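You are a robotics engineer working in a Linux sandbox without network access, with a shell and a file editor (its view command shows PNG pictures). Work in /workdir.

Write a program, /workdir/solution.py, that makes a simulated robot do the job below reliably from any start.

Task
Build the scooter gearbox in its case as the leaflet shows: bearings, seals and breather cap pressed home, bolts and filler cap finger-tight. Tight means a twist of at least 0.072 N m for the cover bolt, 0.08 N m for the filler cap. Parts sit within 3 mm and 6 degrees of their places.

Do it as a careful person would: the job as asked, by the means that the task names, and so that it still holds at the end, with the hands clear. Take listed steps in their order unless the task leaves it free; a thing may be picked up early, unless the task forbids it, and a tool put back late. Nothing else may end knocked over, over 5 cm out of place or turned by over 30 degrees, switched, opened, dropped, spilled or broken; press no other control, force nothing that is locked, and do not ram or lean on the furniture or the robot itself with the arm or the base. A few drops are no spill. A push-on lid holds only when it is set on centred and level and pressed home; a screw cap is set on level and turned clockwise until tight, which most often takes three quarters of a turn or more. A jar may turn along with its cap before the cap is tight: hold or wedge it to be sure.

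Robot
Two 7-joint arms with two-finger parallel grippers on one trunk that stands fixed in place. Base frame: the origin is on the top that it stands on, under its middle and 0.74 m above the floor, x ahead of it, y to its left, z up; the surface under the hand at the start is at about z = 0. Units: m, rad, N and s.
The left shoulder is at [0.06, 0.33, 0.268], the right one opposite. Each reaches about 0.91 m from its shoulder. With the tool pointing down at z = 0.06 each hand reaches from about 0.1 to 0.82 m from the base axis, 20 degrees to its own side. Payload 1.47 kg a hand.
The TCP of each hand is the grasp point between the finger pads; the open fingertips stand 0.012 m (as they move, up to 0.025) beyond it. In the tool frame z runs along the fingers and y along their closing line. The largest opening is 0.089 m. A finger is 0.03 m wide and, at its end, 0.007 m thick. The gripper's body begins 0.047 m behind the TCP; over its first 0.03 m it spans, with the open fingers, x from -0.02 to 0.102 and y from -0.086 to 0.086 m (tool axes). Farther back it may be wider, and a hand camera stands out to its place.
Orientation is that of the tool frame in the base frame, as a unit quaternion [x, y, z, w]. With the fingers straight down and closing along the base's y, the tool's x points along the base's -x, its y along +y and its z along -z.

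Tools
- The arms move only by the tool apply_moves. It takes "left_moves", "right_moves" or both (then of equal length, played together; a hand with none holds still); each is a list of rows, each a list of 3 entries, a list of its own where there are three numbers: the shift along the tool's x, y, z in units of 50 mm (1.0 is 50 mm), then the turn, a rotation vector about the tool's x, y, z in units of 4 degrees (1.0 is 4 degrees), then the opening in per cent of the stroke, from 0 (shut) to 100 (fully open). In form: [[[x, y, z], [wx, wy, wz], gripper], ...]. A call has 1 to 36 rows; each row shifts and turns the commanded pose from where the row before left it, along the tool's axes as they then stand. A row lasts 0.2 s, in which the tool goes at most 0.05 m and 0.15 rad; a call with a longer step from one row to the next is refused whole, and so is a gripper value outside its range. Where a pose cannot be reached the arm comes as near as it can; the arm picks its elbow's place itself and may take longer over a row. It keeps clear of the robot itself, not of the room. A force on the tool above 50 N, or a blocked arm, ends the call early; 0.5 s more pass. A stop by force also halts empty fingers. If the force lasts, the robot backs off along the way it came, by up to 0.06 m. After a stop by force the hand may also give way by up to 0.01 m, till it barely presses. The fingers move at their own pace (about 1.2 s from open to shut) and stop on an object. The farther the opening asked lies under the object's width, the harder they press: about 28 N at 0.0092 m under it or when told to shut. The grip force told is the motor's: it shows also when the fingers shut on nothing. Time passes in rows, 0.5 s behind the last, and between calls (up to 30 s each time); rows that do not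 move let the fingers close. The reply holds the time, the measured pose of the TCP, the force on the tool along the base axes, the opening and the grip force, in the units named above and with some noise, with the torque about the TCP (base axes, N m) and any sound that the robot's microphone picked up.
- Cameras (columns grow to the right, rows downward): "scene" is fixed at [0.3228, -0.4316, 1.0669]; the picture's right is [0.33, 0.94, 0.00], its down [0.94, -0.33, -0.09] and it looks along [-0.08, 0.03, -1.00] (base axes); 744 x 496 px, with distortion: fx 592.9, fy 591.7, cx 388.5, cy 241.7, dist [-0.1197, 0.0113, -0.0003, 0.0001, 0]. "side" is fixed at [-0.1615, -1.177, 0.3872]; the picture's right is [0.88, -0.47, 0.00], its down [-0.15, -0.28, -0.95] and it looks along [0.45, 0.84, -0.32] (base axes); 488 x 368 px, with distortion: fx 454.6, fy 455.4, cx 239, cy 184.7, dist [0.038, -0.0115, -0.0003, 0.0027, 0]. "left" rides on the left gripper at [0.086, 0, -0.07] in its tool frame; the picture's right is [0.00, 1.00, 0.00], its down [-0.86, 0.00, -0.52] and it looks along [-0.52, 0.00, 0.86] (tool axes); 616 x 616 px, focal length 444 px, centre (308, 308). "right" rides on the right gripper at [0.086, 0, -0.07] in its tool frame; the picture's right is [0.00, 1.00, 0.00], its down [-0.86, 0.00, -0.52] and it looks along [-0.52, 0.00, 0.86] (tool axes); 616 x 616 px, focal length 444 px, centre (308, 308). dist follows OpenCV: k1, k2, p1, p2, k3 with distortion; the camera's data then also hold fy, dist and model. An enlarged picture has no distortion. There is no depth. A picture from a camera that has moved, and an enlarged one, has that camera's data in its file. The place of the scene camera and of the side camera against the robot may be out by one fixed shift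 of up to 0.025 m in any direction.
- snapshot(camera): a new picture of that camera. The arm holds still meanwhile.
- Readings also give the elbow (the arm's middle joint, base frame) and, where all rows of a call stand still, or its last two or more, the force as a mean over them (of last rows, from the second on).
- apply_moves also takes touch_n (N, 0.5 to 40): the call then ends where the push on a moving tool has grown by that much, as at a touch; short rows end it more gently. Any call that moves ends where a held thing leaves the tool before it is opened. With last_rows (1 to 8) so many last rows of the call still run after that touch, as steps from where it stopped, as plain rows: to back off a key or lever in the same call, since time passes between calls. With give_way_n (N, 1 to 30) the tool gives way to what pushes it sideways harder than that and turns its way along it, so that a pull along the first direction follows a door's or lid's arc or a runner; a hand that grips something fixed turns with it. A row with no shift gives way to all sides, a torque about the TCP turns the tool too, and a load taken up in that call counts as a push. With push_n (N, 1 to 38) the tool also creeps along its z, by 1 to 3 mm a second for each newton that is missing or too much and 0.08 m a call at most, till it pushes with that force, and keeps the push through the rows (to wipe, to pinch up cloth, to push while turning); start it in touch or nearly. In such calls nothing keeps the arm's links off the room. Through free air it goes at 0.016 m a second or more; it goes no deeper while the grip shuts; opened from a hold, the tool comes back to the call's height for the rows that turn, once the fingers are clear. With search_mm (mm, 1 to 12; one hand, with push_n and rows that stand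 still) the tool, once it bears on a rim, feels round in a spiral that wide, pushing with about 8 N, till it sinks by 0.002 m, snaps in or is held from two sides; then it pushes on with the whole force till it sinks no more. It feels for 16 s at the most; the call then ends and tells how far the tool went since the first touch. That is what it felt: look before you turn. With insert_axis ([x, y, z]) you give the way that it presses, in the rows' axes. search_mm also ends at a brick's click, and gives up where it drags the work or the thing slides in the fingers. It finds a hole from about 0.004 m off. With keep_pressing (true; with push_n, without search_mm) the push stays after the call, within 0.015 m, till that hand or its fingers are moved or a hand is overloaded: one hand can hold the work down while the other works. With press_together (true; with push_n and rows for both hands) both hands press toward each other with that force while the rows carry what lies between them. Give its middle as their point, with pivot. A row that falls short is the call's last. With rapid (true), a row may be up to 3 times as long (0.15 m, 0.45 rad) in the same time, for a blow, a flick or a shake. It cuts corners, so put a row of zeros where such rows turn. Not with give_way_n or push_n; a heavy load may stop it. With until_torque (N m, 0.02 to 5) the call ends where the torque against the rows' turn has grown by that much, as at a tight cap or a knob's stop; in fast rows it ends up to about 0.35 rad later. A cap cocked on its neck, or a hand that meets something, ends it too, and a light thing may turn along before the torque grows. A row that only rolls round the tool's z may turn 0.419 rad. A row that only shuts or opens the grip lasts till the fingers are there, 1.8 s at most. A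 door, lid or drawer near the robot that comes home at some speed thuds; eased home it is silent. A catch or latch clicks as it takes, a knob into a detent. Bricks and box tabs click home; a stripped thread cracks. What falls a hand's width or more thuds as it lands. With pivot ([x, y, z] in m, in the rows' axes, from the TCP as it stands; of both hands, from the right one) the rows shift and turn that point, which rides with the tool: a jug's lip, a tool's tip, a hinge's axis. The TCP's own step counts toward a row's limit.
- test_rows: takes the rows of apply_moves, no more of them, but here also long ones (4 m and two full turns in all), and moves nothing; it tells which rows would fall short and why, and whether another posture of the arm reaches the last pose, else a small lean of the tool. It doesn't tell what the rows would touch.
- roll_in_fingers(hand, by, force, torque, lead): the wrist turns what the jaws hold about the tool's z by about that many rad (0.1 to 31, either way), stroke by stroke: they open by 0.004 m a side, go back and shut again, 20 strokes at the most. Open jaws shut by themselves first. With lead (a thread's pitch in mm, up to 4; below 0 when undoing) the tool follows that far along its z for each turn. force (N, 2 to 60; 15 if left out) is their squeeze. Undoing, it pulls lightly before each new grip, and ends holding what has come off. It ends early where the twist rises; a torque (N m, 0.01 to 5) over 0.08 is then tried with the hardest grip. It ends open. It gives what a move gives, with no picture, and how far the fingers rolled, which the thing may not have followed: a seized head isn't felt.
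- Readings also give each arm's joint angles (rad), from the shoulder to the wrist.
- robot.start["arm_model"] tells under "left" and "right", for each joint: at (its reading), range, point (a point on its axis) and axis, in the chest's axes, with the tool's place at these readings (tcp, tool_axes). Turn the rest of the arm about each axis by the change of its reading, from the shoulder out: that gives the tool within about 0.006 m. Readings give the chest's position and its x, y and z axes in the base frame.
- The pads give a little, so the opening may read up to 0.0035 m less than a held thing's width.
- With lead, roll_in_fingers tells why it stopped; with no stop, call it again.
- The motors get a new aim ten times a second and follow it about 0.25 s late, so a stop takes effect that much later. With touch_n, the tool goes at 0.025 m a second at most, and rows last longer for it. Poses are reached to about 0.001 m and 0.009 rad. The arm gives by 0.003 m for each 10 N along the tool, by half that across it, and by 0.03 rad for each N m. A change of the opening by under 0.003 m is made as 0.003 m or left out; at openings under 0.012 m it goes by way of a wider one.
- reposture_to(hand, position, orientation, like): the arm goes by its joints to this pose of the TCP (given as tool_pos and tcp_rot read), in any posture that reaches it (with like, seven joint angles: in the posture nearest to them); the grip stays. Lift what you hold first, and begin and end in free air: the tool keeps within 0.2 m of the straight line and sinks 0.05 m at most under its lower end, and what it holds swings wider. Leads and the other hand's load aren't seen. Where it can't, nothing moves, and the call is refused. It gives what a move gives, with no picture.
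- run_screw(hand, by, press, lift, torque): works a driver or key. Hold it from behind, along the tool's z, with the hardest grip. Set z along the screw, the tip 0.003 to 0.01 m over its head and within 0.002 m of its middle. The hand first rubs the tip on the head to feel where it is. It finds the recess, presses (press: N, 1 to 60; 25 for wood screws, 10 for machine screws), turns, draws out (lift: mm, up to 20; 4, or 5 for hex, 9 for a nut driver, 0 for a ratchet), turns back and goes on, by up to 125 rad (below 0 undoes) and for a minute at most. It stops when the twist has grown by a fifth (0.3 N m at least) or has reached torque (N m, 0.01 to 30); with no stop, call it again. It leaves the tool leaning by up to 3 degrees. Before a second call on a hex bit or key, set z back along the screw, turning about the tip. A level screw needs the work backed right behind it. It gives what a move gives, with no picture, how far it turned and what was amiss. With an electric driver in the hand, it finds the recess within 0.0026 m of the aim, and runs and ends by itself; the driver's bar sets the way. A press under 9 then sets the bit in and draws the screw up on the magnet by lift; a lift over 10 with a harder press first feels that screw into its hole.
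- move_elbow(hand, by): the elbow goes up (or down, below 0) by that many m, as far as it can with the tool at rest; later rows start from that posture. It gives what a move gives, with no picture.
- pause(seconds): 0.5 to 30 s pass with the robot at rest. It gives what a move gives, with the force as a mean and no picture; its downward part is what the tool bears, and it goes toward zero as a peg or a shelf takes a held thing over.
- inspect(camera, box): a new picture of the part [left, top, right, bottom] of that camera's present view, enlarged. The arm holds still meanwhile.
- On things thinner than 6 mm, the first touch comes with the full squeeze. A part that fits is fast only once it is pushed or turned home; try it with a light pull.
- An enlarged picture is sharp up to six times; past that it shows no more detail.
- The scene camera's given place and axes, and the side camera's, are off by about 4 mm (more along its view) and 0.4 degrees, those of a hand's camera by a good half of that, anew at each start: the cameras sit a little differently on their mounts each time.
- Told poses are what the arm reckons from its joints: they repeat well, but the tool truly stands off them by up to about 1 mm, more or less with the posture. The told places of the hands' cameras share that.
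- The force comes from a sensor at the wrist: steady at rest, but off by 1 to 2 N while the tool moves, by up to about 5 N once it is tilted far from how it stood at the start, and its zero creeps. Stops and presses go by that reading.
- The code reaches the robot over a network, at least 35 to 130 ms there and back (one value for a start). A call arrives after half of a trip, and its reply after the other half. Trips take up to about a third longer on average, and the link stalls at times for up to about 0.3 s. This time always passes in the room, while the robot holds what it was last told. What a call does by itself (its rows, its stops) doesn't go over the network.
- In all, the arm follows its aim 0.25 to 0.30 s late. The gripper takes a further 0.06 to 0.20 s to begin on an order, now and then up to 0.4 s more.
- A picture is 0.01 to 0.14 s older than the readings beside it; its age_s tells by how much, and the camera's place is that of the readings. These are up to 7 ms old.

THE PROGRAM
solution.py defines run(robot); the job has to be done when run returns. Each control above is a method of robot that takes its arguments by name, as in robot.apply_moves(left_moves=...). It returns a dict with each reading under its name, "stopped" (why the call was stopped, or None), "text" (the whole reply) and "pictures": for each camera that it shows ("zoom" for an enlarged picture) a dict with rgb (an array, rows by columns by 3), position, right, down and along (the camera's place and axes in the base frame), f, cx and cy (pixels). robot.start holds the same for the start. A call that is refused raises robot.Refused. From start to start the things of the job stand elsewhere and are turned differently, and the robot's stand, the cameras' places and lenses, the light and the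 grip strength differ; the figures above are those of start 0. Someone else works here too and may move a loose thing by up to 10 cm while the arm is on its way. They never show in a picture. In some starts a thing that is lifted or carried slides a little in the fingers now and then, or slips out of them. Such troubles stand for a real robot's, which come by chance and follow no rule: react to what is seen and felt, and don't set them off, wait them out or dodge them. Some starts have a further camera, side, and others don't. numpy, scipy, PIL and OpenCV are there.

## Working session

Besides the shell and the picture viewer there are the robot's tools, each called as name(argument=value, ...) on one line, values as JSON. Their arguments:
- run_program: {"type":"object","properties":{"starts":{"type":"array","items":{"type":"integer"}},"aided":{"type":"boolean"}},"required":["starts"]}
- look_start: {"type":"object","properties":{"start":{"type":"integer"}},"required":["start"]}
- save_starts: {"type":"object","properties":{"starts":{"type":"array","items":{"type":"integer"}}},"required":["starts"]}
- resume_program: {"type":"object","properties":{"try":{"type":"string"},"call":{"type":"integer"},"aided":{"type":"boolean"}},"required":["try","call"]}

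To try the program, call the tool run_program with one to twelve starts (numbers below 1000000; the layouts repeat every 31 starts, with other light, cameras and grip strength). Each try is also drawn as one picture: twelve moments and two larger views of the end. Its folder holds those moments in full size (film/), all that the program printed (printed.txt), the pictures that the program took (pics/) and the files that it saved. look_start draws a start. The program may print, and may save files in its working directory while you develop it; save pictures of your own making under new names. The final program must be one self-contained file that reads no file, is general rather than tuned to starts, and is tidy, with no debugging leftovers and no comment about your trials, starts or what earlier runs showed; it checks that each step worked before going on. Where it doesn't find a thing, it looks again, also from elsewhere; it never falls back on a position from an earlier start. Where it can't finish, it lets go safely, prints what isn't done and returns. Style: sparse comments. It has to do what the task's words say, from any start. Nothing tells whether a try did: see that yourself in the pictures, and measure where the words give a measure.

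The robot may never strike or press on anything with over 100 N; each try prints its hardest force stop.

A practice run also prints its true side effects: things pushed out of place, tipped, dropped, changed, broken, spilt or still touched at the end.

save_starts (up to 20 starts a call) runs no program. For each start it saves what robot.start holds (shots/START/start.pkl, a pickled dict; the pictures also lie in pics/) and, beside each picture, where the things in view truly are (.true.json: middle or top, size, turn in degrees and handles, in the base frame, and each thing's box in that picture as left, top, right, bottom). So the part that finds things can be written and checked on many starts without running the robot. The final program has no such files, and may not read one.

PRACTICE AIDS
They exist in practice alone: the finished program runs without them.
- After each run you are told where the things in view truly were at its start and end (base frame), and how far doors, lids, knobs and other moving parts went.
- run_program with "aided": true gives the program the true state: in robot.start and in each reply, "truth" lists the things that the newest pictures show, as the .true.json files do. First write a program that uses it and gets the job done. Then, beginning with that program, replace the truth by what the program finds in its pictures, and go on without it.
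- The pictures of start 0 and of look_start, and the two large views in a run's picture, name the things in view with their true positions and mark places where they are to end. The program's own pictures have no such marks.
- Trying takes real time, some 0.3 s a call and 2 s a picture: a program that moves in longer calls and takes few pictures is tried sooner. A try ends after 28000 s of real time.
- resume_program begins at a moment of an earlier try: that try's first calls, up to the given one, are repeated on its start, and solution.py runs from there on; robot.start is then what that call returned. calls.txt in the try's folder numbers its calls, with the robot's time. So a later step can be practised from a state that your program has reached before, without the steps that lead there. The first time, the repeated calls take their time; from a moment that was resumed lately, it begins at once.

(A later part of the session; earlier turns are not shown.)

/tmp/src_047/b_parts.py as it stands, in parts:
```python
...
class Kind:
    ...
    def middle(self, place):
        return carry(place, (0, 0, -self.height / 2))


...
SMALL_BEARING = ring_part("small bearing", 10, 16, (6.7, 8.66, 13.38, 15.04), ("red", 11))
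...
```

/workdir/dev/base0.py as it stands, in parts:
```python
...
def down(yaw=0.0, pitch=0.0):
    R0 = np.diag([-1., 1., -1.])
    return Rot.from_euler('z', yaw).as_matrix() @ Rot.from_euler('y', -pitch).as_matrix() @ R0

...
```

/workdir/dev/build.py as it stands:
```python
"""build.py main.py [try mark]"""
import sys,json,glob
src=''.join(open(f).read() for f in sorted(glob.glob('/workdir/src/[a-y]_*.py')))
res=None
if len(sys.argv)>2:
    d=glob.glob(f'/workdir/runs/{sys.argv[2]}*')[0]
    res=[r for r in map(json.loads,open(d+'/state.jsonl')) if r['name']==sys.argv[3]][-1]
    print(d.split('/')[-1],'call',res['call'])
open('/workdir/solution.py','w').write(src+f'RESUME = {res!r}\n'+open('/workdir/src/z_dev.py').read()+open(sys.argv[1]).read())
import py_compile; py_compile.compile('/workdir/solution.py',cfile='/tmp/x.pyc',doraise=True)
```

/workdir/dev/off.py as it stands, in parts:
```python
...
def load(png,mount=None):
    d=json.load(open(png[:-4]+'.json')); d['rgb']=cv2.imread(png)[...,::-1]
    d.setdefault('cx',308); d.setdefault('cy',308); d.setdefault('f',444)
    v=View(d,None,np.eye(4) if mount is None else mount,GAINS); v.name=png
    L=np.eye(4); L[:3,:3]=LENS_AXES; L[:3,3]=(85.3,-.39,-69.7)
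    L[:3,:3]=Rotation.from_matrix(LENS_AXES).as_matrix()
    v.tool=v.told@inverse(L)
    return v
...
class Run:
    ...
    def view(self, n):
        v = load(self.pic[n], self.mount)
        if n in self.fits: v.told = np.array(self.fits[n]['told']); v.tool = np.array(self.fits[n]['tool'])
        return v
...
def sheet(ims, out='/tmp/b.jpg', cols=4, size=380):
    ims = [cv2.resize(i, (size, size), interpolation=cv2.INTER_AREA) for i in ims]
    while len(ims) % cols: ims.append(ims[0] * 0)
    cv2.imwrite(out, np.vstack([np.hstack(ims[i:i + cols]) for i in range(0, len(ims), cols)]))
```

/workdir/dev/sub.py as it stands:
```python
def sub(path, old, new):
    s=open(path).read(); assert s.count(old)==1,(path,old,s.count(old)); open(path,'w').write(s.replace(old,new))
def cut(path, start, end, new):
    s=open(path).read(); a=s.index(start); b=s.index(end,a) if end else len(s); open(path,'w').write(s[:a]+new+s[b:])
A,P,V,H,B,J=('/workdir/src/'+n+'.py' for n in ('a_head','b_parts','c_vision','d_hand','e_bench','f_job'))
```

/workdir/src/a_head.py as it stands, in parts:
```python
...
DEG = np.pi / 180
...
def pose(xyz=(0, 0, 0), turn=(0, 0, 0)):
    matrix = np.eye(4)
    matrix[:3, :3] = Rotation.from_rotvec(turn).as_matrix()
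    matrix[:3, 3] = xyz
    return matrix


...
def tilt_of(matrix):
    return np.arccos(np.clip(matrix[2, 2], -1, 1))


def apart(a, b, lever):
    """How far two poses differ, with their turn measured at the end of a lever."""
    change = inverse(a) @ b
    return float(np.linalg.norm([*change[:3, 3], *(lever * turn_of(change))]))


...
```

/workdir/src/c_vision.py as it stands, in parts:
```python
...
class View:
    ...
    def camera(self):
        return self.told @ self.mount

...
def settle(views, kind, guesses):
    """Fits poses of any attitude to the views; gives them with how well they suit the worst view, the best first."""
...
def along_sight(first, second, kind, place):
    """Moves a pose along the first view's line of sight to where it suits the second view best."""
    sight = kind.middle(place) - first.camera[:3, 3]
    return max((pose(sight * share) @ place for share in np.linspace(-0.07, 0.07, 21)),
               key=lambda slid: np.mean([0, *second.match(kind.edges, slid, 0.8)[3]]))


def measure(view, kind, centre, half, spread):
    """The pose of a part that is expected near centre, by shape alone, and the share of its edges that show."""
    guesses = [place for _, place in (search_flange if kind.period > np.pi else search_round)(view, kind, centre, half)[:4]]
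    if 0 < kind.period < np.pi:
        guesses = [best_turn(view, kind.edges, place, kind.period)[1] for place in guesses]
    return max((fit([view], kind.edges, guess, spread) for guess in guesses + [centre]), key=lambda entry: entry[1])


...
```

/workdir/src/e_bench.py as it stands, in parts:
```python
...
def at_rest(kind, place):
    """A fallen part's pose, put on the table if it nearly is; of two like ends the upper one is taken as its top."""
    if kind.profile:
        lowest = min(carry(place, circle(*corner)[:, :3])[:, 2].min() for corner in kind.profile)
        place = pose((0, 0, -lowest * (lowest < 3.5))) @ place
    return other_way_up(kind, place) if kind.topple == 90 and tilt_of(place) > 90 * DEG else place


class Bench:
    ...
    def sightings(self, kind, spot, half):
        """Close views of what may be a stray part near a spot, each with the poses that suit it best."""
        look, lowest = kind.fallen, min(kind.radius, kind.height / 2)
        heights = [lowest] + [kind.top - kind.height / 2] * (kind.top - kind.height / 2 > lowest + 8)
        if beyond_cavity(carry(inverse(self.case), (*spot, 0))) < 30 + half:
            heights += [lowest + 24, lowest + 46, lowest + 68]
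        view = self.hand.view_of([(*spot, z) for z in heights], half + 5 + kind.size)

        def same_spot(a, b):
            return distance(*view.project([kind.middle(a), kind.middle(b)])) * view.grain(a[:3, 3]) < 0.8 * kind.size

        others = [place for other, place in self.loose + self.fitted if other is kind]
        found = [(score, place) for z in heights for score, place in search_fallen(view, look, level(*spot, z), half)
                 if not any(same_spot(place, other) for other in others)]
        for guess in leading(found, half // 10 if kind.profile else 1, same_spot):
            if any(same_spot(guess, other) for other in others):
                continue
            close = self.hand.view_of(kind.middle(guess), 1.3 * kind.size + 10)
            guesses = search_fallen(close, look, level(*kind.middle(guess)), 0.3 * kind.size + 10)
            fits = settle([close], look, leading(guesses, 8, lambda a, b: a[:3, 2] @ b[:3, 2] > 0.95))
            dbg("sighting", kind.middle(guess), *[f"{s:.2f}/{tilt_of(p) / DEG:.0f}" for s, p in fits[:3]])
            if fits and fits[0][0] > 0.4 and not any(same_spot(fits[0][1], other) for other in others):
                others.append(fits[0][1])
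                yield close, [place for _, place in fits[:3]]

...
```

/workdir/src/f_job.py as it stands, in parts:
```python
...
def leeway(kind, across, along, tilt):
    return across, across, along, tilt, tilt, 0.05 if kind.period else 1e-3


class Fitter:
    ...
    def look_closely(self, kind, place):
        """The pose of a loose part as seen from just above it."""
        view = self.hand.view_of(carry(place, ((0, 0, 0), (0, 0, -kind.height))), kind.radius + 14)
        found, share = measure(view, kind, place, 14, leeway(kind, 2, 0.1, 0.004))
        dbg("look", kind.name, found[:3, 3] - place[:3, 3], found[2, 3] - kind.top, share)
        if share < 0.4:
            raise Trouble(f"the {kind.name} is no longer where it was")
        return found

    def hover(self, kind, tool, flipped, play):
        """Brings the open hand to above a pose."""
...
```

```bash
cd /workdir && python dev/sum.py 050; cat dev/off.py dev/show.sh dev/seat.sh dev/tru.py dev/fake.py; ls runs/050_start650 | head -30; ls runs/050_start650/pics | wc -l; df -h /workdir | tail -1
```

```text
650 0 small bearing 8 52+204 slip (110,-505,7|10) gone (110,-505,7|10) gone (110,-505,9|15) gone (110,-505,6|3) right (80,-700,5|0)  
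666 0 small bearing 6 52+84 slip (123,-571,6|3)  
import json,glob,os,sys
SRC=['a_head','b_parts','c_vision','d_hand']
for n in SRC: exec(compile(open(f'/workdir/src/{n}.py').read(),n,'exec'))
GAINS=np.ones(3)
def load(png,mount=None):
    d=json.load(open(png[:-4]+'.json')); d['rgb']=cv2.imread(png)[...,::-1]
    d.setdefault('cx',308); d.setdefault('cy',308); d.setdefault('f',444)
    v=View(d,None,np.eye(4) if mount is None else mount,GAINS); v.name=png
    L=np.eye(4); L[:3,:3]=LENS_AXES; L[:3,3]=(85.3,-.39,-69.7)
    L[:3,:3]=Rotation.from_matrix(LENS_AXES).as_matrix()
    v.tool=v.told@inverse(L)
    return v
def truth(s):
    out=[]
    for f in glob.glob(f'/workdir/shots/{s%31}/pics/*.true.json'):
        for t in json.load(open(f))['things']:
            if not any(o['name']==t['name'] and np.allclose(o['centre'],t['centre'],atol=.002) for o in out): out.append(t)
    return out
def draw(v,items,out=None,scale=1):
    im=np.ascontiguousarray(np.clip(v.rgb[...,::-1],0,255).astype(np.uint8))
    im=cv2.resize(im,None,fx=scale,fy=scale,interpolation=cv2.INTER_CUBIC)
    for edges,place,col in items:
        for u in v.project(carry(place,edges[:,:3])):
            if abs(u).max()<5000: cv2.circle(im,tuple(np.round(((u+.5)*scale-.5)*16).astype(int)),12,col,-1,cv2.LINE_AA,4)
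    if out: cv2.imwrite(out,im)
    return im
import pickle,base64,zlib
def state(run,name=None):
    d=glob.glob(f'/workdir/runs/{run}*')[0]
    r=[r for r in map(json.loads,open(d+'/state.jsonl')) if name in (None,r['name'])][-1]
    return pickle.loads(zlib.decompress(base64.b64decode(r['state'])))
def pics(run,kind='zoom'): return sorted(glob.glob(glob.glob(f'/workdir/runs/{run}*')[0]+f'/pics/*{kind}.png'))
def plan_img(v,frame,half,step,rs=()):
    p=Plan(v,frame,half,step); a=np.arange(-p.middle,p.middle+1)*step; x,y=np.meshgrid(a,a)
    im=np.ascontiguousarray(sample(v.rgb,v.project(carry(frame,np.stack([x,y,0*x],-1))))[...,::-1]*p.valid[...,None])
    for r in rs: cv2.circle(im,(p.middle*16,p.middle*16),int(r/step*16),(0,255,0),1,cv2.LINE_AA,4)
    return im
def refine(obs,make,p0,steps,reach=(1.0,.5,.3)):
    """obs: [(view, pose, spread)], make(params)->edges; alternate pose fits and a joint solve."""
    from scipy.optimize import least_squares
    p=np.array(p0,float); poses=[o[1] for o in obs]
    for rc in np.repeat(reach,2):
        data=[]
        E=make(p)
        for (v,_,sp),pl in zip(obs,poses):
            idx=np.array([len(v.sighted(E[i:i+1],pl)[0])>0 for i in range(len(E))])
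            pts,n,off,w=v.match(E,pl,rc); tgt=(v.project(pts)*n).sum(1)+off
            data.append((idx,n,tgt,w,v.grain(pl[:3,3])))
        def res(x):
            E=make(x[:len(p)]); out=[(x[:len(p)]-p0)/steps*0.3]
            for k,((v,st,sp),pl,(idx,n,tgt,w,g)) in enumerate(zip(obs,poses,data)):
                d=x[len(p)+6*k:len(p)+6*k+6]; P=pl@pose(d[:3],d[3:])
                r=((v.project(carry(P,E[idx,:3]))*n).sum(1)-tgt)*g/0.05*np.sqrt(w); r=r/np.sqrt(np.sqrt(1+(r/2)**2))
                c=inverse(st)@P; out+= [r,np.r_[c[:3,3],turn_of(c)]/sp]
            return np.concatenate(out)
        s=least_squares(res,np.r_[p,np.zeros(6*len(obs))],x_scale=np.r_[steps,np.tile([.1,.1,.1,.002,.002,.002],len(obs))],max_nfev=15)
        p=s.x[:len(p)]; poses=[pl@pose(s.x[len(p)+6*k:][:3],s.x[len(p)+6*k:][3:6]) for k,pl in enumerate(poses)]
    return p,poses
np.set_printoptions(precision=2,suppress=True,linewidth=200)

def circ(radius, z, x=0.0, y=0.0, side=0, n=48):
    a = np.linspace(0, 2 * np.pi, n, endpoint=False); c, s = np.cos(a), np.sin(a)
    return np.c_[x + radius * c, y + radius * s, z + 0 * c, c, s, side + 0 * c]
class Run:
    def __init__(self, name):
        self.dir = R = glob.glob(f'/workdir/runs/{name}*')[0]
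        self.fits = {f['n']: f for f in map(json.loads, open(R + '/fits.jsonl'))} if os.path.exists(R + '/fits.jsonl') else {}
        allp = [p for p in sorted(glob.glob(R + '/pics/*.png'), key=lambda p: int(os.path.basename(p).split('_')[0])) if not os.path.basename(p).startswith('000_')]
        calls = [int(l.split()[0]) for l in open(R + '/log.txt') if l.split()[1:2] in (['inspec'], ['snapsh'])]
        if len(allp) != len(calls): print('pics', len(allp), 'calls', len(calls))
        self.pic = dict(zip(calls, allp))
        try: st = state(name); self.mount, self.lens = st['mount'], st['lens']; GAINS[:] = st.get('gains', 1)
        except Exception: self.mount, self.lens = np.eye(4), None
    def view(self, n):
        v = load(self.pic[n], self.mount)
        if n in self.fits: v.told = np.array(self.fits[n]['told']); v.tool = np.array(self.fits[n]['tool'])
        return v
def overlay(v, edges, place):
    return draw(v, [(v.sighted(edges, place)[0], np.eye(4), (0, 255, 0))])
def sheet(ims, out='/tmp/b.jpg', cols=4, size=380):
    ims = [cv2.resize(i, (size, size), interpolation=cv2.INTER_AREA) for i in ims]
    while len(ims) % cols: ims.append(ims[0] * 0)
    cv2.imwrite(out, np.vstack([np.hstack(ims[i:i + cols]) for i in range(0, len(ims), cols)]))
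#!/bin/bash
# show.sh run [from-call] [to-call]: condensed log
f=$(ls -d /workdir/runs/$1*|head -1)/log.txt
awk -v a=${2:-0} -v b=${3:-99999} '/^[0-9]+ /{n=$1} n>=a && n<=b' $f | grep -v -E '^[0-9]+ (inspec|snapsh|repost ->.*o=[0-9./]*$)' | sed -E 's/ w=\[-?0\. +-?0\. +-?0\. *\]//; s/ w=\[ *-?0\. +-?0\. +-?0\. *\]//; s/apply_ //; s/ +/ /g; s/stopped in row/row/; s/ \(right hand\)//' | cut -c1-${W:-220}
#!/bin/bash
# seat.sh run seat [pattern]: notes of one seat, each with the last call number
f=$(ls -d /workdir/runs/$1*|head -1)/log.txt
awk -v s=$2 '/^[0-9]+ /{n=$1} /##### /{on=($2==s)} on{ if ($0 ~ /^ /) print n $0; else print }' $f | grep -E "${3:-^[0-9]+   |STOP|reach|heard|roll_i}" | sed -E 's/ w=\[ *-?0\. +-?0\. +-?0\. *\]//; s/apply_ //; s/ +/ /g; s/stopped in row/row/; s/ \(right hand\)//; s/\[ /[/g' | cut -c1-${W:-200}
import sys,json,glob
d=glob.glob(f'/workdir/runs/{sys.argv[1]}*')[0]; a,b=int(sys.argv[3]),int(sys.argv[4]); last=None
for l in open(d+'/truth.jsonl'):
    r=json.loads(l)
    if a<=r['n']<=b:
        t=[([round(1000*x) for x in t[1]],t[2],t[3],[round(1000*x) for x in t[4]]) for t in r['t'] if sys.argv[2] in t[0]]
        if t and t!=last: print(r['n'],t); last=t
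import os,sys,glob,json,time
os.makedirs('/tmp/fk',exist_ok=True); os.chdir('/tmp/fk')
exec(compile(open('/workdir/solution.py').read(),'solution','exec'))
class Fake:
    Refused=KeyError
    start=dict(START0,right_tool_pos=[.3,-.4,.2],right_tcp_rot=[0,1,0,0],right_opening=.03)
def fitter(run,name='s0'):
    d=glob.glob(f'/workdir/runs/{run}*')[0]
    r=[r for r in map(json.loads,open(d+'/state.jsonl')) if r['name']==name][-1]
    f=Fitter(Fake); thaw(f,r['state']); f.missed=[]; return f
calls.txt
err.txt
film
film.png
fit_0060.jpg
fit_0064.jpg
fit_0076.jpg
fit_0077.jpg
fit_0078.jpg
fit_0079.jpg
fit_0080.jpg
fit_0081.jpg
fit_0084.jpg
fit_0088.jpg
fit_0089.jpg
fit_0092.jpg
fit_0098.jpg
fit_0107.jpg
fit_0108.jpg
fit_0109.jpg
fit_0110.jpg
fit_0111.jpg
fit_0112.jpg
fit_0115.jpg
fit_0119.jpg
fit_0120.jpg
fit_0123.jpg
fit_0129.jpg
fit_0138.jpg
fit_0139.jpg
172
/dev/vda        252G  2.4G   79G   3% /
```

```bash
cd /workdir && for s in 650 666 700 715; do echo == $s; grep -E "^   (#####|sighting|second|found|TROUBLE|DROPPED|look|usual|odd|GAVE)" runs/050_start$s/log.txt | head -40 | cut -c1-150; tail -3 runs/050_start$s/printed.txt; done
```

```text
== 650
   ##### 0 small bearing 8
   found [ 109.32 -511.38    5.  ] 0.00
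   usual 15 0.00
   look small bearing [ 0.31  3.81 -0.05] -0.05 0.99
   DROPPED [ 109.62 -507.56   53.97]
   TROUBLE the part slipped out of the fingers
   sighting [ 110.78 -504.15    5.  ] 0.90/9 0.89/9 0.75/12
   sighting [ 104.91 -518.4     5.  ] 0.90/10 0.74/12 0.71/13
   sighting [ 120.83 -516.72    5.  ] 0.89/10 0.71/13 0.66/17
   sighting [  94.01 -495.77    5.  ] 0.90/10 0.89/9 0.69/5
   sighting [ 118.32 -487.38    5.  ] 0.91/10 0.90/10 0.74/11
   sighting [ 160.23 -530.13   29.  ] 0.03/96 0.02/95 0.02/81
   second [ 110.36 -504.98    2.95] 0.91 3.98
   sighting [ 110.36 -505.81    5.  ] 0.91/9 0.72/16 0.67/29
   sighting [ 122.09 -515.03    5.  ] 0.90/9 0.71/16 0.69/20
   second [ 109.82 -505.21    5.3 ] 0.74 9.56
   found [ 109.82 -505.21    7.43] 9.56
   usual 13.91 9.56
   look small bearing [1.08 1.12 0.2 ] 2.56 0.32
   TROUBLE the small bearing is no longer where it was
   sighting [ 110.18 -505.12    5.  ] 0.90/10 0.75/12 0.69/17
   sighting [ 104.31 -518.53    5.  ] 0.90/10 0.69/17 0.66/17
   sighting [ 118.56 -518.53    5.  ] 0.90/10 0.67/19 0.65/17
   sighting [  93.42 -504.28   29.  ] 0.91/3 0.91/6 0.91/7
   sighting [ 116.05 -486.68    5.  ] 0.90/10 0.90/9 0.68/5
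   sighting [ 157.12 -529.43   51.  ] 0.02/83 0.02/89 0.01/94
   second [ 109.89 -504.83    3.46] 0.89 8.33
   sighting [ 109.89 -505.67    5.  ] 0.90/9 0.73/14 0.73/13
   sighting [ 121.63 -515.73    5.  ] 0.90/9 0.73/13 0.64/16
   second [ 109.96 -505.23    5.95] 0.76 9.59
   found [ 109.96 -505.23    7.43] 9.59
   usual 14.61 9.59
   look small bearing [-1.2   0.29  0.23] 2.59 0.40
   TROUBLE the small bearing is no longer where it was
   sighting [ 109.44 -504.32    5.  ] 0.91/10 0.90/9 0.90/9
   sighting [ 102.73 -521.93    5.  ] 0.90/9 0.89/9 0.65/8
   sighting [ 122.01 -514.38    5.  ] 0.89/9 0.88/9 0.72/13
   sighting [ 116.98 -486.72    5.  ] 0.90/9 0.90/9 0.89/9
   sighting [  91.   -498.46    5.  ] 0.90/5 0.90/9 0.89/9
   sighting [ 154.7  -458.23   73.  ] 0.03/95 0.03/81 0.02/90
    return base64.b64encode(zlib.compress(pickle.dumps(d, 2))).decode()
                                          ~~~~~~~~~~~~^^^^^^
_pickle.PicklingError: Can't pickle <class '<run_path>.Kind'>: import of module '<run_path>' failed
== 666
   ##### 0 small bearing 6
   found [ 121.31 -575.35    5.  ] 0.00
   usual 15 0.00
   look small bearing [ 2.18  4.43 -0.37] -0.37 0.95
   DROPPED [ 123.51 -570.9    53.65]
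   TROUBLE the part slipped out of the fingers
   sighting [ 122.22 -572.38    5.  ] 0.92/3 0.68/16 0.65/22
   sighting [ 128.09 -585.79    5.  ] 0.92/3 0.67/15 0.67/17
   sighting [ 109.65 -576.57    5.  ] 0.92/3 0.92/3 0.91/3
   sighting [ 133.96 -566.51    5.  ] 0.92/3 0.67/16 0.67/16
   sighting [ 110.49 -563.16    5.  ] 0.92/3 0.92/3 0.91/3
   sighting [ 164.97 -528.79    5.  ] 0.04/94 0.02/95 0.02/85
   second [ 122.32 -572.6     7.07] 0.90 2.72
   sighting [ 123.16 -570.93    5.  ] 0.92/3 0.67/16 0.66/21
   sighting [ 130.71 -584.34    5.  ] 0.92/3 0.92/3 0.92/3
   second [ 123.41 -571.44    5.21] 0.88 2.74
   found [ 123.41 -571.44    5.71] 2.74
   usual 15 2.74
   look small bearing [ 0.21  0.16 -0.3 ] 0.40 0.96
    return base64.b64encode(zlib.compress(pickle.dumps(d, 2))).decode()
                                          ~~~~~~~~~~~~^^^^^^
_pickle.PicklingError: Can't pickle <class '<run_path>.Kind'>: import of module '<run_path>' failed
== 700
   ##### 0 small bearing None
   found [  90.14 -560.39    5.  ] 0.00
   usual 15 0.00
   look small bearing [ 1.8  -2.97 -0.09] -0.09 0.97
    return base64.b64encode(zlib.compress(pickle.dumps(d, 2))).decode()
                                          ~~~~~~~~~~~~^^^^^^
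_pickle.PicklingError: Can't pickle <class '<run_path>.Kind'>: import of module '<run_path>' failed
== 715
   ##### 0 small bearing None
   found [ 148.24 -547.13    5.  ] 0.00
   usual 15 0.00
   look small bearing [-3.64 -1.23 -0.13] -0.13 0.96
    return base64.b64encode(zlib.compress(pickle.dumps(d, 2))).decode()
                                          ~~~~~~~~~~~~^^^^^^
_pickle.PicklingError: Can't pickle <class '<run_path>.Kind'>: import of module '<run_path>' failed
```

```bash
cd /workdir && python dev/tru.py 050_start650 "small ball" 0 300 | cut -c1-150; python dev/tru.py 050_start666 "small ball" 0 300 | cut -c1-150; python - <<'E'
exec(open('/workdir/dev/off.py').read())
r=Run('050_start650')
ims=[cv2.imread(r.dir+f'/fit_{n:04d}.jpg') for n in (76,84,88,92,98,60)]
sheet(ims,cols=3,size=480)
E
```

```text
5 [([110, -508, 5], -70.0, 0, [0, 10])]
64 [([110, -507, 5], -70.0, 0, [0, 10])]
75 [([110, -506, 5], -73.0, 0, [0, 10])]
225 [([80, -700, 5], -63.0, 0, [0, 10])]
232 [([240, -373, 85], 7.0, 1, [80, 90])]
233 [([241, -373, 85], 7.0, 1, [80, 90])]
235 [([240, -372, 35], 7.0, 0, [30, 40])]
236 [([239, -372, 35], 7.0, 0, [30, 40])]
255 [([240, -373, 21], 8.0, 0, [16, 26])]
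5 [([123, -571, 5], -79.0, 0, [0, 10])]
73 [([122, -572, 5], -78.0, 0, [0, 10])]
102 [([241, -374, 84], 6.0, 1, [79, 90])]
105 [([239, -374, 34], 7.0, 0, [29, 39])]
135 [([240, -373, 21], 2.0, 0, [16, 26])]
```

View /tmp/b.jpg

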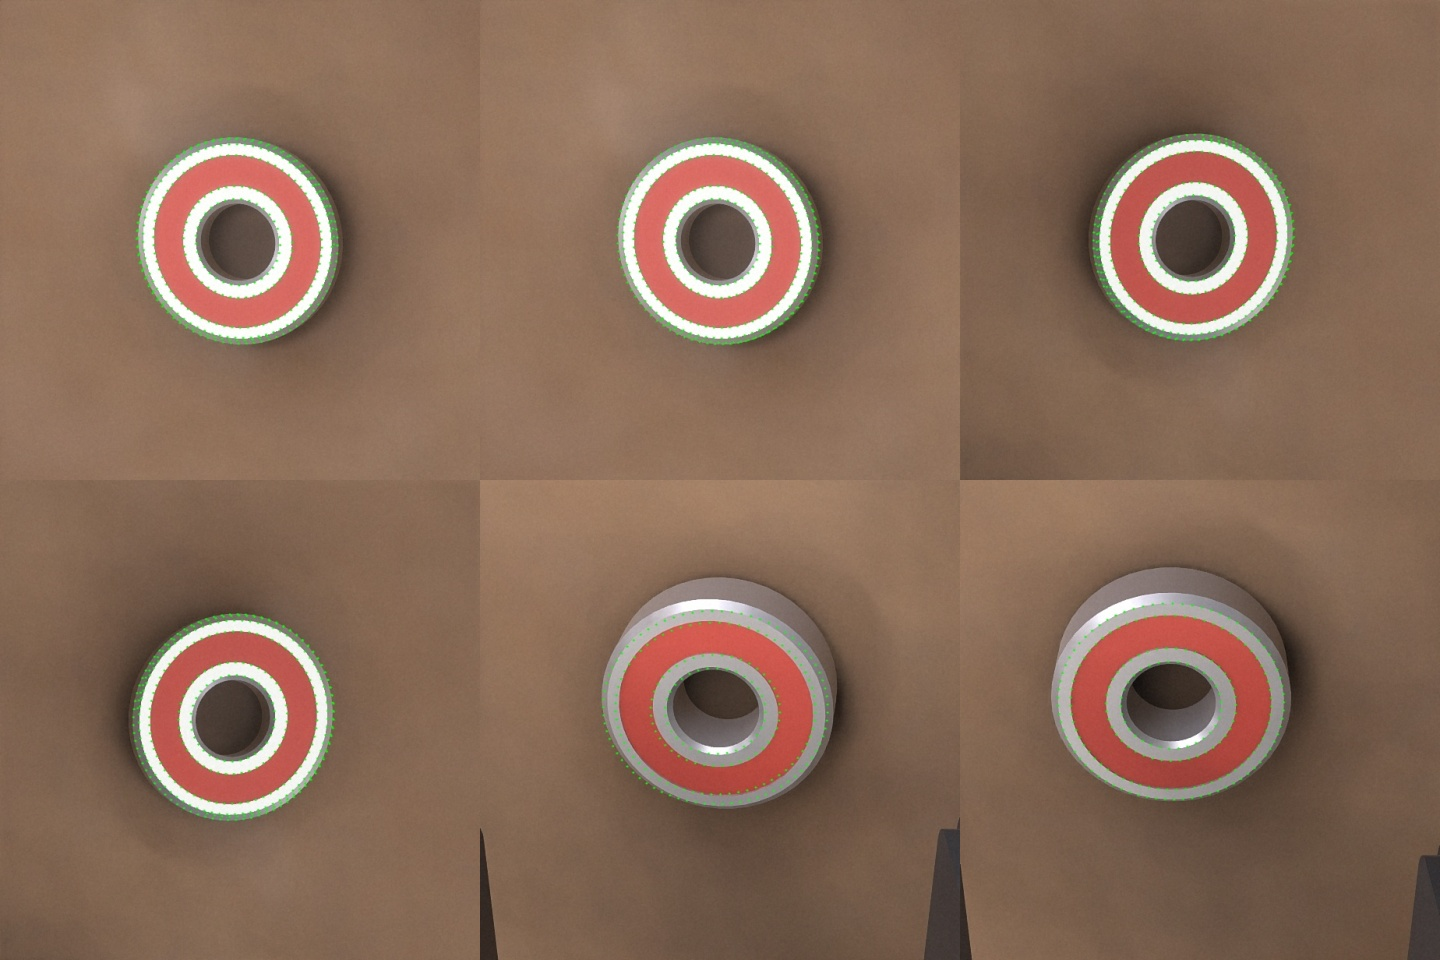

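```bash
cd /workdir && python - <<'E'
exec(open('/workdir/dev/sub.py').read())
sub(A,'''def apart(a, b, lever):''','''def levelled(matrix):
    """The nearest pose whose z axis points straight up or down."""
    turn = Rotation.align_vectors((0, 0, np.copysign(1, matrix[2, 2])), matrix[:3, 2])[0].as_rotvec()
    return pose(matrix[:3, 3], turn) @ pose(-matrix[:3, 3]) @ matrix


def apart(a, b, lever):''')
sub(B,'''    if kind.profile:
        lowest = min(''','''    place = levelled(place) if abs(place[2, 2]) > np.cos(3 * DEG) and kind.radius < 50 else place
    if kind.profile:
        lowest = min(''')
sub(B,'''                yield close, [place for _, place in fits[:3]]''','''                yield close, [place for _, place in fits[:3]] + [levelled(fits[0][1])]''')
sub(J,'''        found, share = measure(view, kind, place, 14, leeway(kind, 2, 0.1, 0.004))
        dbg("look", kind.name, found[:3, 3] - place[:3, 3], found[2, 3] - kind.top, share)
''','''        found, share = measure(view, kind, place, 14, leeway(kind, 2, 0.1, 0.004))
        for guess in (levelled(place), place) if self.hand.left_at is not None else ():
            other, better = measure(view, kind, at_rest(kind, guess), 14, leeway(kind, 2, 2, 0.05))
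            if better > 1.1 * share:
                found, share = at_rest(kind, other), better
        dbg("look", kind.name, found[:3, 3] - place[:3, 3], found[2, 3] - kind.top, tilt_of(found) / DEG, share)
''')
E
python - <<'E'
exec(open('/workdir/dev/off.py').read())
def dbg(*a): pass
exec(open('/workdir/src/e_bench.py').read())
r=Run('050_start650'); k=SMALL_BEARING; look=k.fallen
for a,b in ((76,84),(88,92),(107,115),(119,123)):
    close=r.view(a); other=load(r.pic[b],r.mount); other.told=np.array(r.fits[b]['others'][0])
    g=np.array(r.fits[a]['found'])
    fs=settle([close,other],look,[along_sight(close,other,look,x) for x in (g,levelled(g))])
    ang=np.arccos(np.dot(*[(v.camera[:3,3]-g[:3,3])/np.linalg.norm(v.camera[:3,3]-g[:3,3]) for v in (close,other)]))/DEG
    print(a,b,round(ang),[(round(s,2),k.middle(p),round(tilt_of(p)/DEG,1)) for s,p in fs])
E
```

```text
Traceback (most recent call last):
  File "<stdin>", line 6, in <module>
IndexError: list index out of range
```

```bash
cd /workdir && python - <<'E'
exec(open('/workdir/dev/off.py').read())
def dbg(*a): pass
exec(open('/workdir/src/e_bench.py').read())
r=Run('050_start650'); k=SMALL_BEARING; look=k.fallen
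for a,b in ((76,84),(88,92),(107,115),(119,123)):
    close=r.view(a); other=load(r.pic[b],r.mount)
    g=np.array(r.fits[a]['found'])
    fs=settle([close,other],look,[along_sight(close,other,look,x) for x in (g,levelled(g))])
    ang=np.arccos(np.dot(*[(v.camera[:3,3]-g[:3,3])/np.linalg.norm(v.camera[:3,3]-g[:3,3]) for v in (close,other)]))/DEG
    print(a,b,round(ang),close.camera[:3,3],other.camera[:3,3],[(round(s,2),k.middle(p),round(tilt_of(p)/DEG,1)) for s,p in fs])
E
```

```text
76 84 20 [ 120.42 -552.39  352.98] [   4.39 -606.29  353.05] [(np.float64(0.91), array([ 110.48, -505.39,    4.4 ]), np.float64(1.1)), (np.float64(0.91), array([ 110.51, -505.44,    4.44]), np.float64(0.5))]
88 92 20 [ 124.11 -549.9   352.78] [ 250.79 -538.04  353.25] [(np.float64(0.9), array([ 110.17, -505.05,    5.38]), np.float64(1.1)), (np.float64(0.7), array([ 109.86, -505.09,    4.6 ]), np.float64(9.7))]
107 115 20 [ 121.41 -552.18  352.82] [   7.09 -606.59  352.85] [(np.float64(0.91), array([ 110.3 , -505.66,    5.34]), np.float64(0.4)), (np.float64(0.91), array([ 110.16, -505.5 ,    5.18]), np.float64(2.5))]
119 123 20 [ 124.32 -549.89  352.82] [ 250.71 -538.95  352.85] [(np.float64(0.9), array([ 110.23, -505.18,    5.22]), np.float64(1.3)), (np.float64(0.9), array([ 110.26, -505.19,    5.2 ]), np.float64(6.5))]
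```

```bash
cd /workdir && python dev/build.py dev/drops3.py; echo "CHANCE = {None: 0.55, 10: 0.0, 11: 0.0}" >> solution.py
```

```text
(no output)
```

run_program(starts=[650,666,700,715], aided=true)

```text
start 650: the program ran to its end; ended at 2555 s after 1739 calls; force stops 0; side effects: none; picture: runs/051_start650/film.png
truly, at the start (base frame, m): input shaft middle [0.399, -0.324, 0.047], turned -84.0 degrees; countershaft middle [0.408, -0.408, 0.032], turned -84.0 degrees; output shaft middle [0.417, -0.493, 0.052], turned -84.0 degrees; final gear middle [0.247, -0.643, 0.011], turned -86.0 degrees; thrust washer middle [0.379, -0.557, 0.015], turned -105.0 degrees; hollow dowel middle [0.098, -0.648, 0.009], turned -73.0 degrees; hollow dowel middle [0.384, -0.729, 0.009], turned -124.0 degrees; case gasket middle [0.35, -0.109, 0.013], turned -100.0 degrees; gearbox cover middle [0.126, -0.164, 0.009], turned -90.0 degrees; small ball bearing middle [0.11, -0.508, 0.005], turned -70.0 degrees; medium ball bearing middle [0.078, -0.594, 0.006], turned -109.0 degrees; large ball bearing middle [0.139, -0.758, 0.006], turned -92.0 degrees; cover bolt middle [0.428, -0.639, 0.018], turned -91.0 degrees; cover bolt middle [0.428, -0.675, 0.018], turned -91.0 degrees; cover bolt middle [0.427, -0.711, 0.018], turned -91.0 degrees; cover bolt middle [0.427, -0.747, 0.018], turned -91.0 degrees
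truly, at the end (base frame, m): input shaft middle [0.24, -0.373, 0.059], turned -95.0 degrees; countershaft middle [0.24, -0.423, 0.045], turned -100.0 degrees; output shaft middle [0.24, -0.477, 0.066], turned -110.0 degrees; final gear middle [0.24, -0.477, 0.054], turned -73.0 degrees; thrust washer middle [0.24, -0.423, 0.059], turned 75.0 degrees; hollow dowel middle [0.268, -0.372, 0.03], turned -164.0 degrees; hollow dowel middle [0.179, -0.475, 0.065], turned -109.0 degrees; case gasket middle [0.239, -0.431, 0.065], turned -90.0 degrees; gearbox cover middle [0.126, -0.164, 0.009], turned -90.0 degrees; small ball bearing middle [0.24, -0.373, 0.021], turned -116.0 degrees; medium ball bearing middle [0.24, -0.423, 0.022], turned -67.0 degrees; large ball bearing middle [0.24, -0.477, 0.022], turned -88.0 degrees; cover bolt middle [0.428, -0.639, 0.018], turned -91.0 degrees; cover bolt middle [0.428, -0.675, 0.018], turned -91.0 degrees; cover bolt middle [0.427, -0.711, 0.018], turned -91.0 degrees; cover bolt middle [0.427, -0.747, 0.018], turned -91.0 degrees
0 2 3 6! 7 8! 11!

start 666: the program ran to its end; ended at 3869 s after 2703 calls; force stops 0; side effects: none; picture: runs/051_start666/film.png
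truly, at the start (base frame, m): input shaft middle [0.368, -0.35, 0.047], turned -74.0 degrees; countershaft middle [0.391, -0.432, 0.032], turned -74.0 degrees; output shaft middle [0.414, -0.514, 0.052], turned -74.0 degrees; final gear middle [0.263, -0.64, 0.011], turned -99.0 degrees; thrust washer middle [0.413, -0.604, 0.015], turned -98.0 degrees; hollow dowel middle [0.204, -0.751, 0.009], turned -95.0 degrees; hollow dowel middle [0.194, -0.685, 0.009], turned -97.0 degrees; case gasket middle [0.428, -0.157, 0.013], turned -89.0 degrees; gearbox cover middle [0.189, -0.152, 0.009], turned -89.0 degrees; small ball bearing middle [0.123, -0.571, 0.005], turned -79.0 degrees; medium ball bearing middle [0.149, -0.686, 0.006], turned -111.0 degrees; large ball bearing middle [0.125, -0.755, 0.006], turned -89.0 degrees; cover bolt middle [0.401, -0.666, 0.018], turned -87.0 degrees; cover bolt middle [0.403, -0.702, 0.018], turned -87.0 degrees; cover bolt middle [0.405, -0.738, 0.018], turned -87.0 degrees; cover bolt middle [0.407, -0.774, 0.018], turned -87.0 degrees
truly, at the end (base frame, m): input shaft middle [0.24, -0.373, 0.059], turned -80.0 degrees; countershaft middle [0.24, -0.423, 0.045], turned -90.0 degrees; output shaft middle [0.361, -0.519, 0.018], turned -99.0 degrees; final gear middle [0.263, -0.64, 0.011], turned -99.0 degrees; thrust washer middle [0.414, -0.606, 0.015], turned -102.0 degrees; hollow dowel middle [0.179, -0.475, 0.065], turned -70.0 degrees; hollow dowel middle [0.298, -0.413, 0.065], turned 152.0 degrees; case gasket middle [0.239, -0.432, 0.065], turned -90.0 degrees; gearbox cover middle [0.239, -0.432, 0.074], turned -90.0 degrees; small ball bearing middle [0.24, -0.373, 0.021], turned -39.0 degrees; medium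 ball bearing middle [0.24, -0.423, 0.022], turned 24.0 degrees; large ball bearing middle [0.24, -0.477, 0.022], turned -49.0 degrees; cover bolt middle [0.351, -0.397, 0.007], turned -173.0 degrees; cover bolt middle [0.092, -0.457, 0.007], turned 87.0 degrees; cover bolt middle [0.195, -0.518, 0.072], turned -55.0 degrees; cover bolt middle [0.334, -0.44, 0.007], turned 13.0 degrees
0 3! 8 12! 13! 15! 16 17 19

start 700: the program ran to its end; ended at 2237 s after 1458 calls; force stops 0; side effects: none; picture: runs/051_start700/film.png
truly, at the start (base frame, m): input shaft middle [0.414, -0.335, 0.047], turned -84.0 degrees; countershaft middle [0.423, -0.42, 0.032], turned -84.0 degrees; output shaft middle [0.432, -0.504, 0.052], turned -84.0 degrees; final gear middle [0.261, -0.612, 0.011], turned -82.0 degrees; thrust washer middle [0.385, -0.567, 0.015], turned -101.0 degrees; hollow dowel middle [0.181, -0.723, 0.009], turned -65.0 degrees; hollow dowel middle [0.289, -0.737, 0.009], turned -115.0 degrees; case gasket middle [0.377, -0.153, 0.013], turned -93.0 degrees; gearbox cover middle [0.138, -0.153, 0.009], turned -86.0 degrees; small ball bearing middle [0.092, -0.564, 0.005], turned -121.0 degrees; medium ball bearing middle [0.068, -0.662, 0.006], turned -88.0 degrees; large ball bearing middle [0.129, -0.768, 0.006], turned -87.0 degrees; cover bolt middle [0.435, -0.631, 0.018], turned -103.0 degrees; cover bolt middle [0.427, -0.666, 0.018], turned -103.0 degrees; cover bolt middle [0.419, -0.701, 0.018], turned -103.0 degrees; cover bolt middle [0.41, -0.736, 0.018], turned -103.0 degrees
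truly, at the end (base frame, m): input shaft middle [0.24, -0.373, 0.059], turned -95.0 degrees; countershaft middle [0.423, -0.42, 0.032], turned -84.0 degrees; output shaft middle [0.434, -0.54, 0.019], turned 160.0 degrees; final gear middle [0.261, -0.612, 0.011], turned -82.0 degrees; thrust washer middle [0.378, -0.579, 0.015], turned -104.0 degrees; hollow dowel middle [0.298, -0.413, 0.065], turned 16.0 degrees; hollow dowel middle [0.179, -0.475, 0.065], turned -110.0 degrees; case gasket middle [0.238, -0.432, 0.065], turned -90.0 degrees; gearbox cover middle [0.138, -0.153, 0.009], turned -86.0 degrees; small ball bearing middle [0.24, -0.373, 0.021], turned -51.0 degrees; medium ball bearing middle [0.267, -0.54, 0.026], turned -179.0 degrees; large ball bearing middle [0.24, -0.477, 0.022], turned -48.0 degrees; cover bolt middle [0.435, -0.631, 0.018], turned -103.0 degrees; cover bolt middle [0.427, -0.666, 0.018], turned -103.0 degrees; cover bolt middle [0.419, -0.701, 0.018], turned -103.0 degrees; cover bolt middle [0.41, -0.736, 0.018], turned -103.0 degrees
1! 2 3! 8 11!

start 715: the program ran to its end; ended at 5183 s after 3588 calls; force stops 0; side effects: none; picture: runs/051_start715/film.png
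truly, at the start (base frame, m): input shaft middle [0.431, -0.323, 0.047], turned -94.0 degrees; countershaft middle [0.426, -0.408, 0.032], turned -94.0 degrees; output shaft middle [0.421, -0.493, 0.052], turned -94.0 degrees; final gear middle [0.282, -0.614, 0.011], turned -94.0 degrees; thrust washer middle [0.381, -0.594, 0.015], turned -106.0 degrees; hollow dowel middle [0.351, -0.709, 0.009], turned -114.0 degrees; hollow dowel middle [0.199, -0.616, 0.009], turned -100.0 degrees; case gasket middle [0.425, -0.152, 0.013], turned -99.0 degrees; gearbox cover middle [0.231, -0.172, 0.009], turned -77.0 degrees; small ball bearing middle [0.144, -0.549, 0.005], turned -108.0 degrees; medium ball bearing middle [0.18, -0.696, 0.006], turned -82.0 degrees; large ball bearing middle [0.123, -0.65, 0.006], turned -89.0 degrees; cover bolt middle [0.494, -0.611, 0.018], turned -101.0 degrees; cover bolt middle [0.487, -0.647, 0.018], turned -101.0 degrees; cover bolt middle [0.479, -0.682, 0.018], turned -101.0 degrees; cover bolt middle [0.472, -0.717, 0.018], turned -101.0 degrees
truly, at the end (base frame, m): input shaft middle [0.352, -0.149, 0.01], turned -103.0 degrees; countershaft middle [0.29, -0.423, 0.045], turned -113.0 degrees; output shaft middle [0.29, -0.477, 0.066], turned -103.0 degrees; final gear middle [0.281, -0.615, 0.011], turned -94.0 degrees; thrust washer middle [0.381, -0.594, 0.015], turned -106.0 degrees; hollow dowel middle [0.229, -0.475, 0.065], turned -138.0 degrees; hollow dowel middle [0.348, -0.413, 0.065], turned -46.0 degrees; case gasket middle [0.432, -0.05, 0.007], turned -139.0 degrees; gearbox cover middle [0.289, -0.432, 0.074], turned -90.0 degrees; small ball bearing middle [0.29, -0.373, 0.021], turned -48.0 degrees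; medium ball bearing middle [0.29, -0.423, 0.022], turned 49.0 degrees; large ball bearing middle [0.29, -0.477, 0.022], turned 150.0 degrees; cover bolt middle [0.495, -0.612, 0.018], turned -59.0 degrees; cover bolt middle [0.336, -0.518, 0.072], turned 20.0 degrees; cover bolt middle [0.173, -0.539, 0.007], turned -62.0 degrees; cover bolt middle [0.325, -0.343, 0.072], turned -5.0 degrees
1 2 4! 5! 10! 12! 14! 16 18! 19
```

```bash
cd /workdir; python dev/sum.py 051 330
```

```text
650 0 small bearing 8 52+184 slip (111,-509,5|0) miss (106,-416,5|0) reach (105,-415,5|0) right (140,-580,5|0)  
650 2 large bearing 21 272+118 slip (240,-477,21|7) right (170,-700,6|0)  
650 3 output shaft 19 390+44 slip (240,-477,66|0)  
650 6 final gear 17 504+425 slip GAVEUP:too many calls  FAIL
650 7 thrust washer 8 929+67 slip (380,-556,16|0)  
650 8 dowel 18 996+425 slip GAVEUP:too many calls  FAIL
650 11 cover None 1495+241 reach (127,-162,3|0) reach (128,-163,3|1) reach (127,-163,2|1) reach (127,-163,2|0) reach (127,-163,3|0) reach (127,-163,2|1) reach (127,-163,3|1) reach (127,-163,2|1) reach (127,-163,3|1) reach GAVEUP:er could not be fitted  FAIL
666 0 small bearing 6 52+224 slip (125,-571,6|3) noenter (123,-571,5|0)  
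666 1 medium bearing None 276+81 slip (187,-631,6|0)  
666 3 output shaft 11 395+424 slip GAVEUP:too many calls  FAIL
666 8 dowel 18 890+192 slip (354,-374,21|88) right (80,-580,9|0)  
666 10 gasket None 1125+228 noenter (429,-155,12|0)  
666 12 bolt 19 1402+245 slip (349,-399,8|75) beside (349,-399,8|76) beside (349,-399,8|75) beside (350,-399,8|76) beside (349,-399,8|76) beside (349,-399,8|75) beside (350,-399,8|76) beside (349,-399,8|75) beside (350,-399,8|76) beside GAVEUP:lt could not be fitted  FAIL
666 13 bolt 17 1647+423 slip (349,-399,8|76) beside (299,-532,28|0) right (407,-715,25|59) miss (407,-715,26|58) miss (408,-714,24|59) miss (408,-714,27|59) miss (408,-714,26|58) miss GAVEUP:too many calls  FAIL
666 15 bolt 23 2111+288 slip (351,-397,8|76) reach (333,-435,8|76) slip (351,-397,8|76) beside (333,-439,8|76) miss (334,-439,8|76) miss (352,-397,8|76) beside (352,-397,8|76) beside (352,-396,8|76) beside (351,-397,8|75) beside GAVEUP:lt could not be fitted  FAIL
666 16 output seal 23 2399+52 slip (241,-476,87|0)  
666 17 input seal 13 2451+148 slip (410,-577,16|46) right (110,-660,4|0)  
666 19 filler cap 24 2643+56 slip (208,-439,83|0)  
700 1 medium bearing 16 87+430 slip GAVEUP:too many calls NOSNAP FAIL
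700 2 large bearing 5 517+69 slip (132,-771,6|0)  
700 3 output shaft 13 586+431 slip (391,-550,11|93) right (79,-579,11|93) GAVEUP:too many calls  FAIL
700 8 dowel 5 1052+87 slip (182,-723,9|0)  
700 11 cover None 1216+241 reach (138,-151,3|0) reach (140,-152,3|0) reach (139,-152,3|0) reach (139,-152,3|0) reach (140,-152,3|0) reach (139,-152,3|0) reach (139,-152,3|0) reach (139,-152,3|0) reach (139,-152,3|0) reach GAVEUP:er could not be fitted  FAIL
715 1 medium bearing 17 86+70 slip (298,-444,28|0)  
715 2 large bearing 5 156+257 slip (122,-648,6|0) slip (270,-566,14|28) right (80,-580,6|0) turned (75,-700,6|0)  
715 4 input shaft 11 445+426 slip (351,-149,10|94) beside (351,-148,10|94) beside GAVEUP:too many calls  FAIL
715 5 countershaft 18 871+424 slip GAVEUP:too many calls  FAIL
715 8 dowel None 1295+86 miss (149,-554,9|0)  
715 10 gasket None 1428+284 beside (434,-50,13|0) beside (434,-50,7|6) beside (434,-50,6|6) beside (434,-50,7|6) beside (434,-50,6|6) beside (434,-50,7|6) beside (434,-50,6|6) beside (434,-50,6|6) beside (434,-50,7|6) beside GAVEUP:et could not be fitted  FAIL
715 12 bolt 25 1765+458 slip (199,-193,8|76) miss (199,-193,8|76) GAVEUP:too many calls  FAIL
715 14 bolt 19 2264+423 slip (172,-538,8|75) beside (172,-537,8|74) miss (173,-539,8|77) miss GAVEUP:too many calls  FAIL
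715 16 output seal 21 2719+401 slip (290,-476,109|14) right (80,-580,4|0)  
715 18 breather cap 21 3160+292 slip (312,-408,78|180) beside (312,-408,78|180) beside (312,-409,77|180) beside (311,-409,77|180) beside (312,-409,77|180) beside (311,-409,77|180) beside (311,-408,77|180) beside (312,-408,78|180) beside (312,-409,78|180) beside GAVEUP:ap could not be fitted NOSNAP FAIL
715 19 filler cap 18 3452+125 slip (333,-589,13|91) right (80,-580,10|0)  
```

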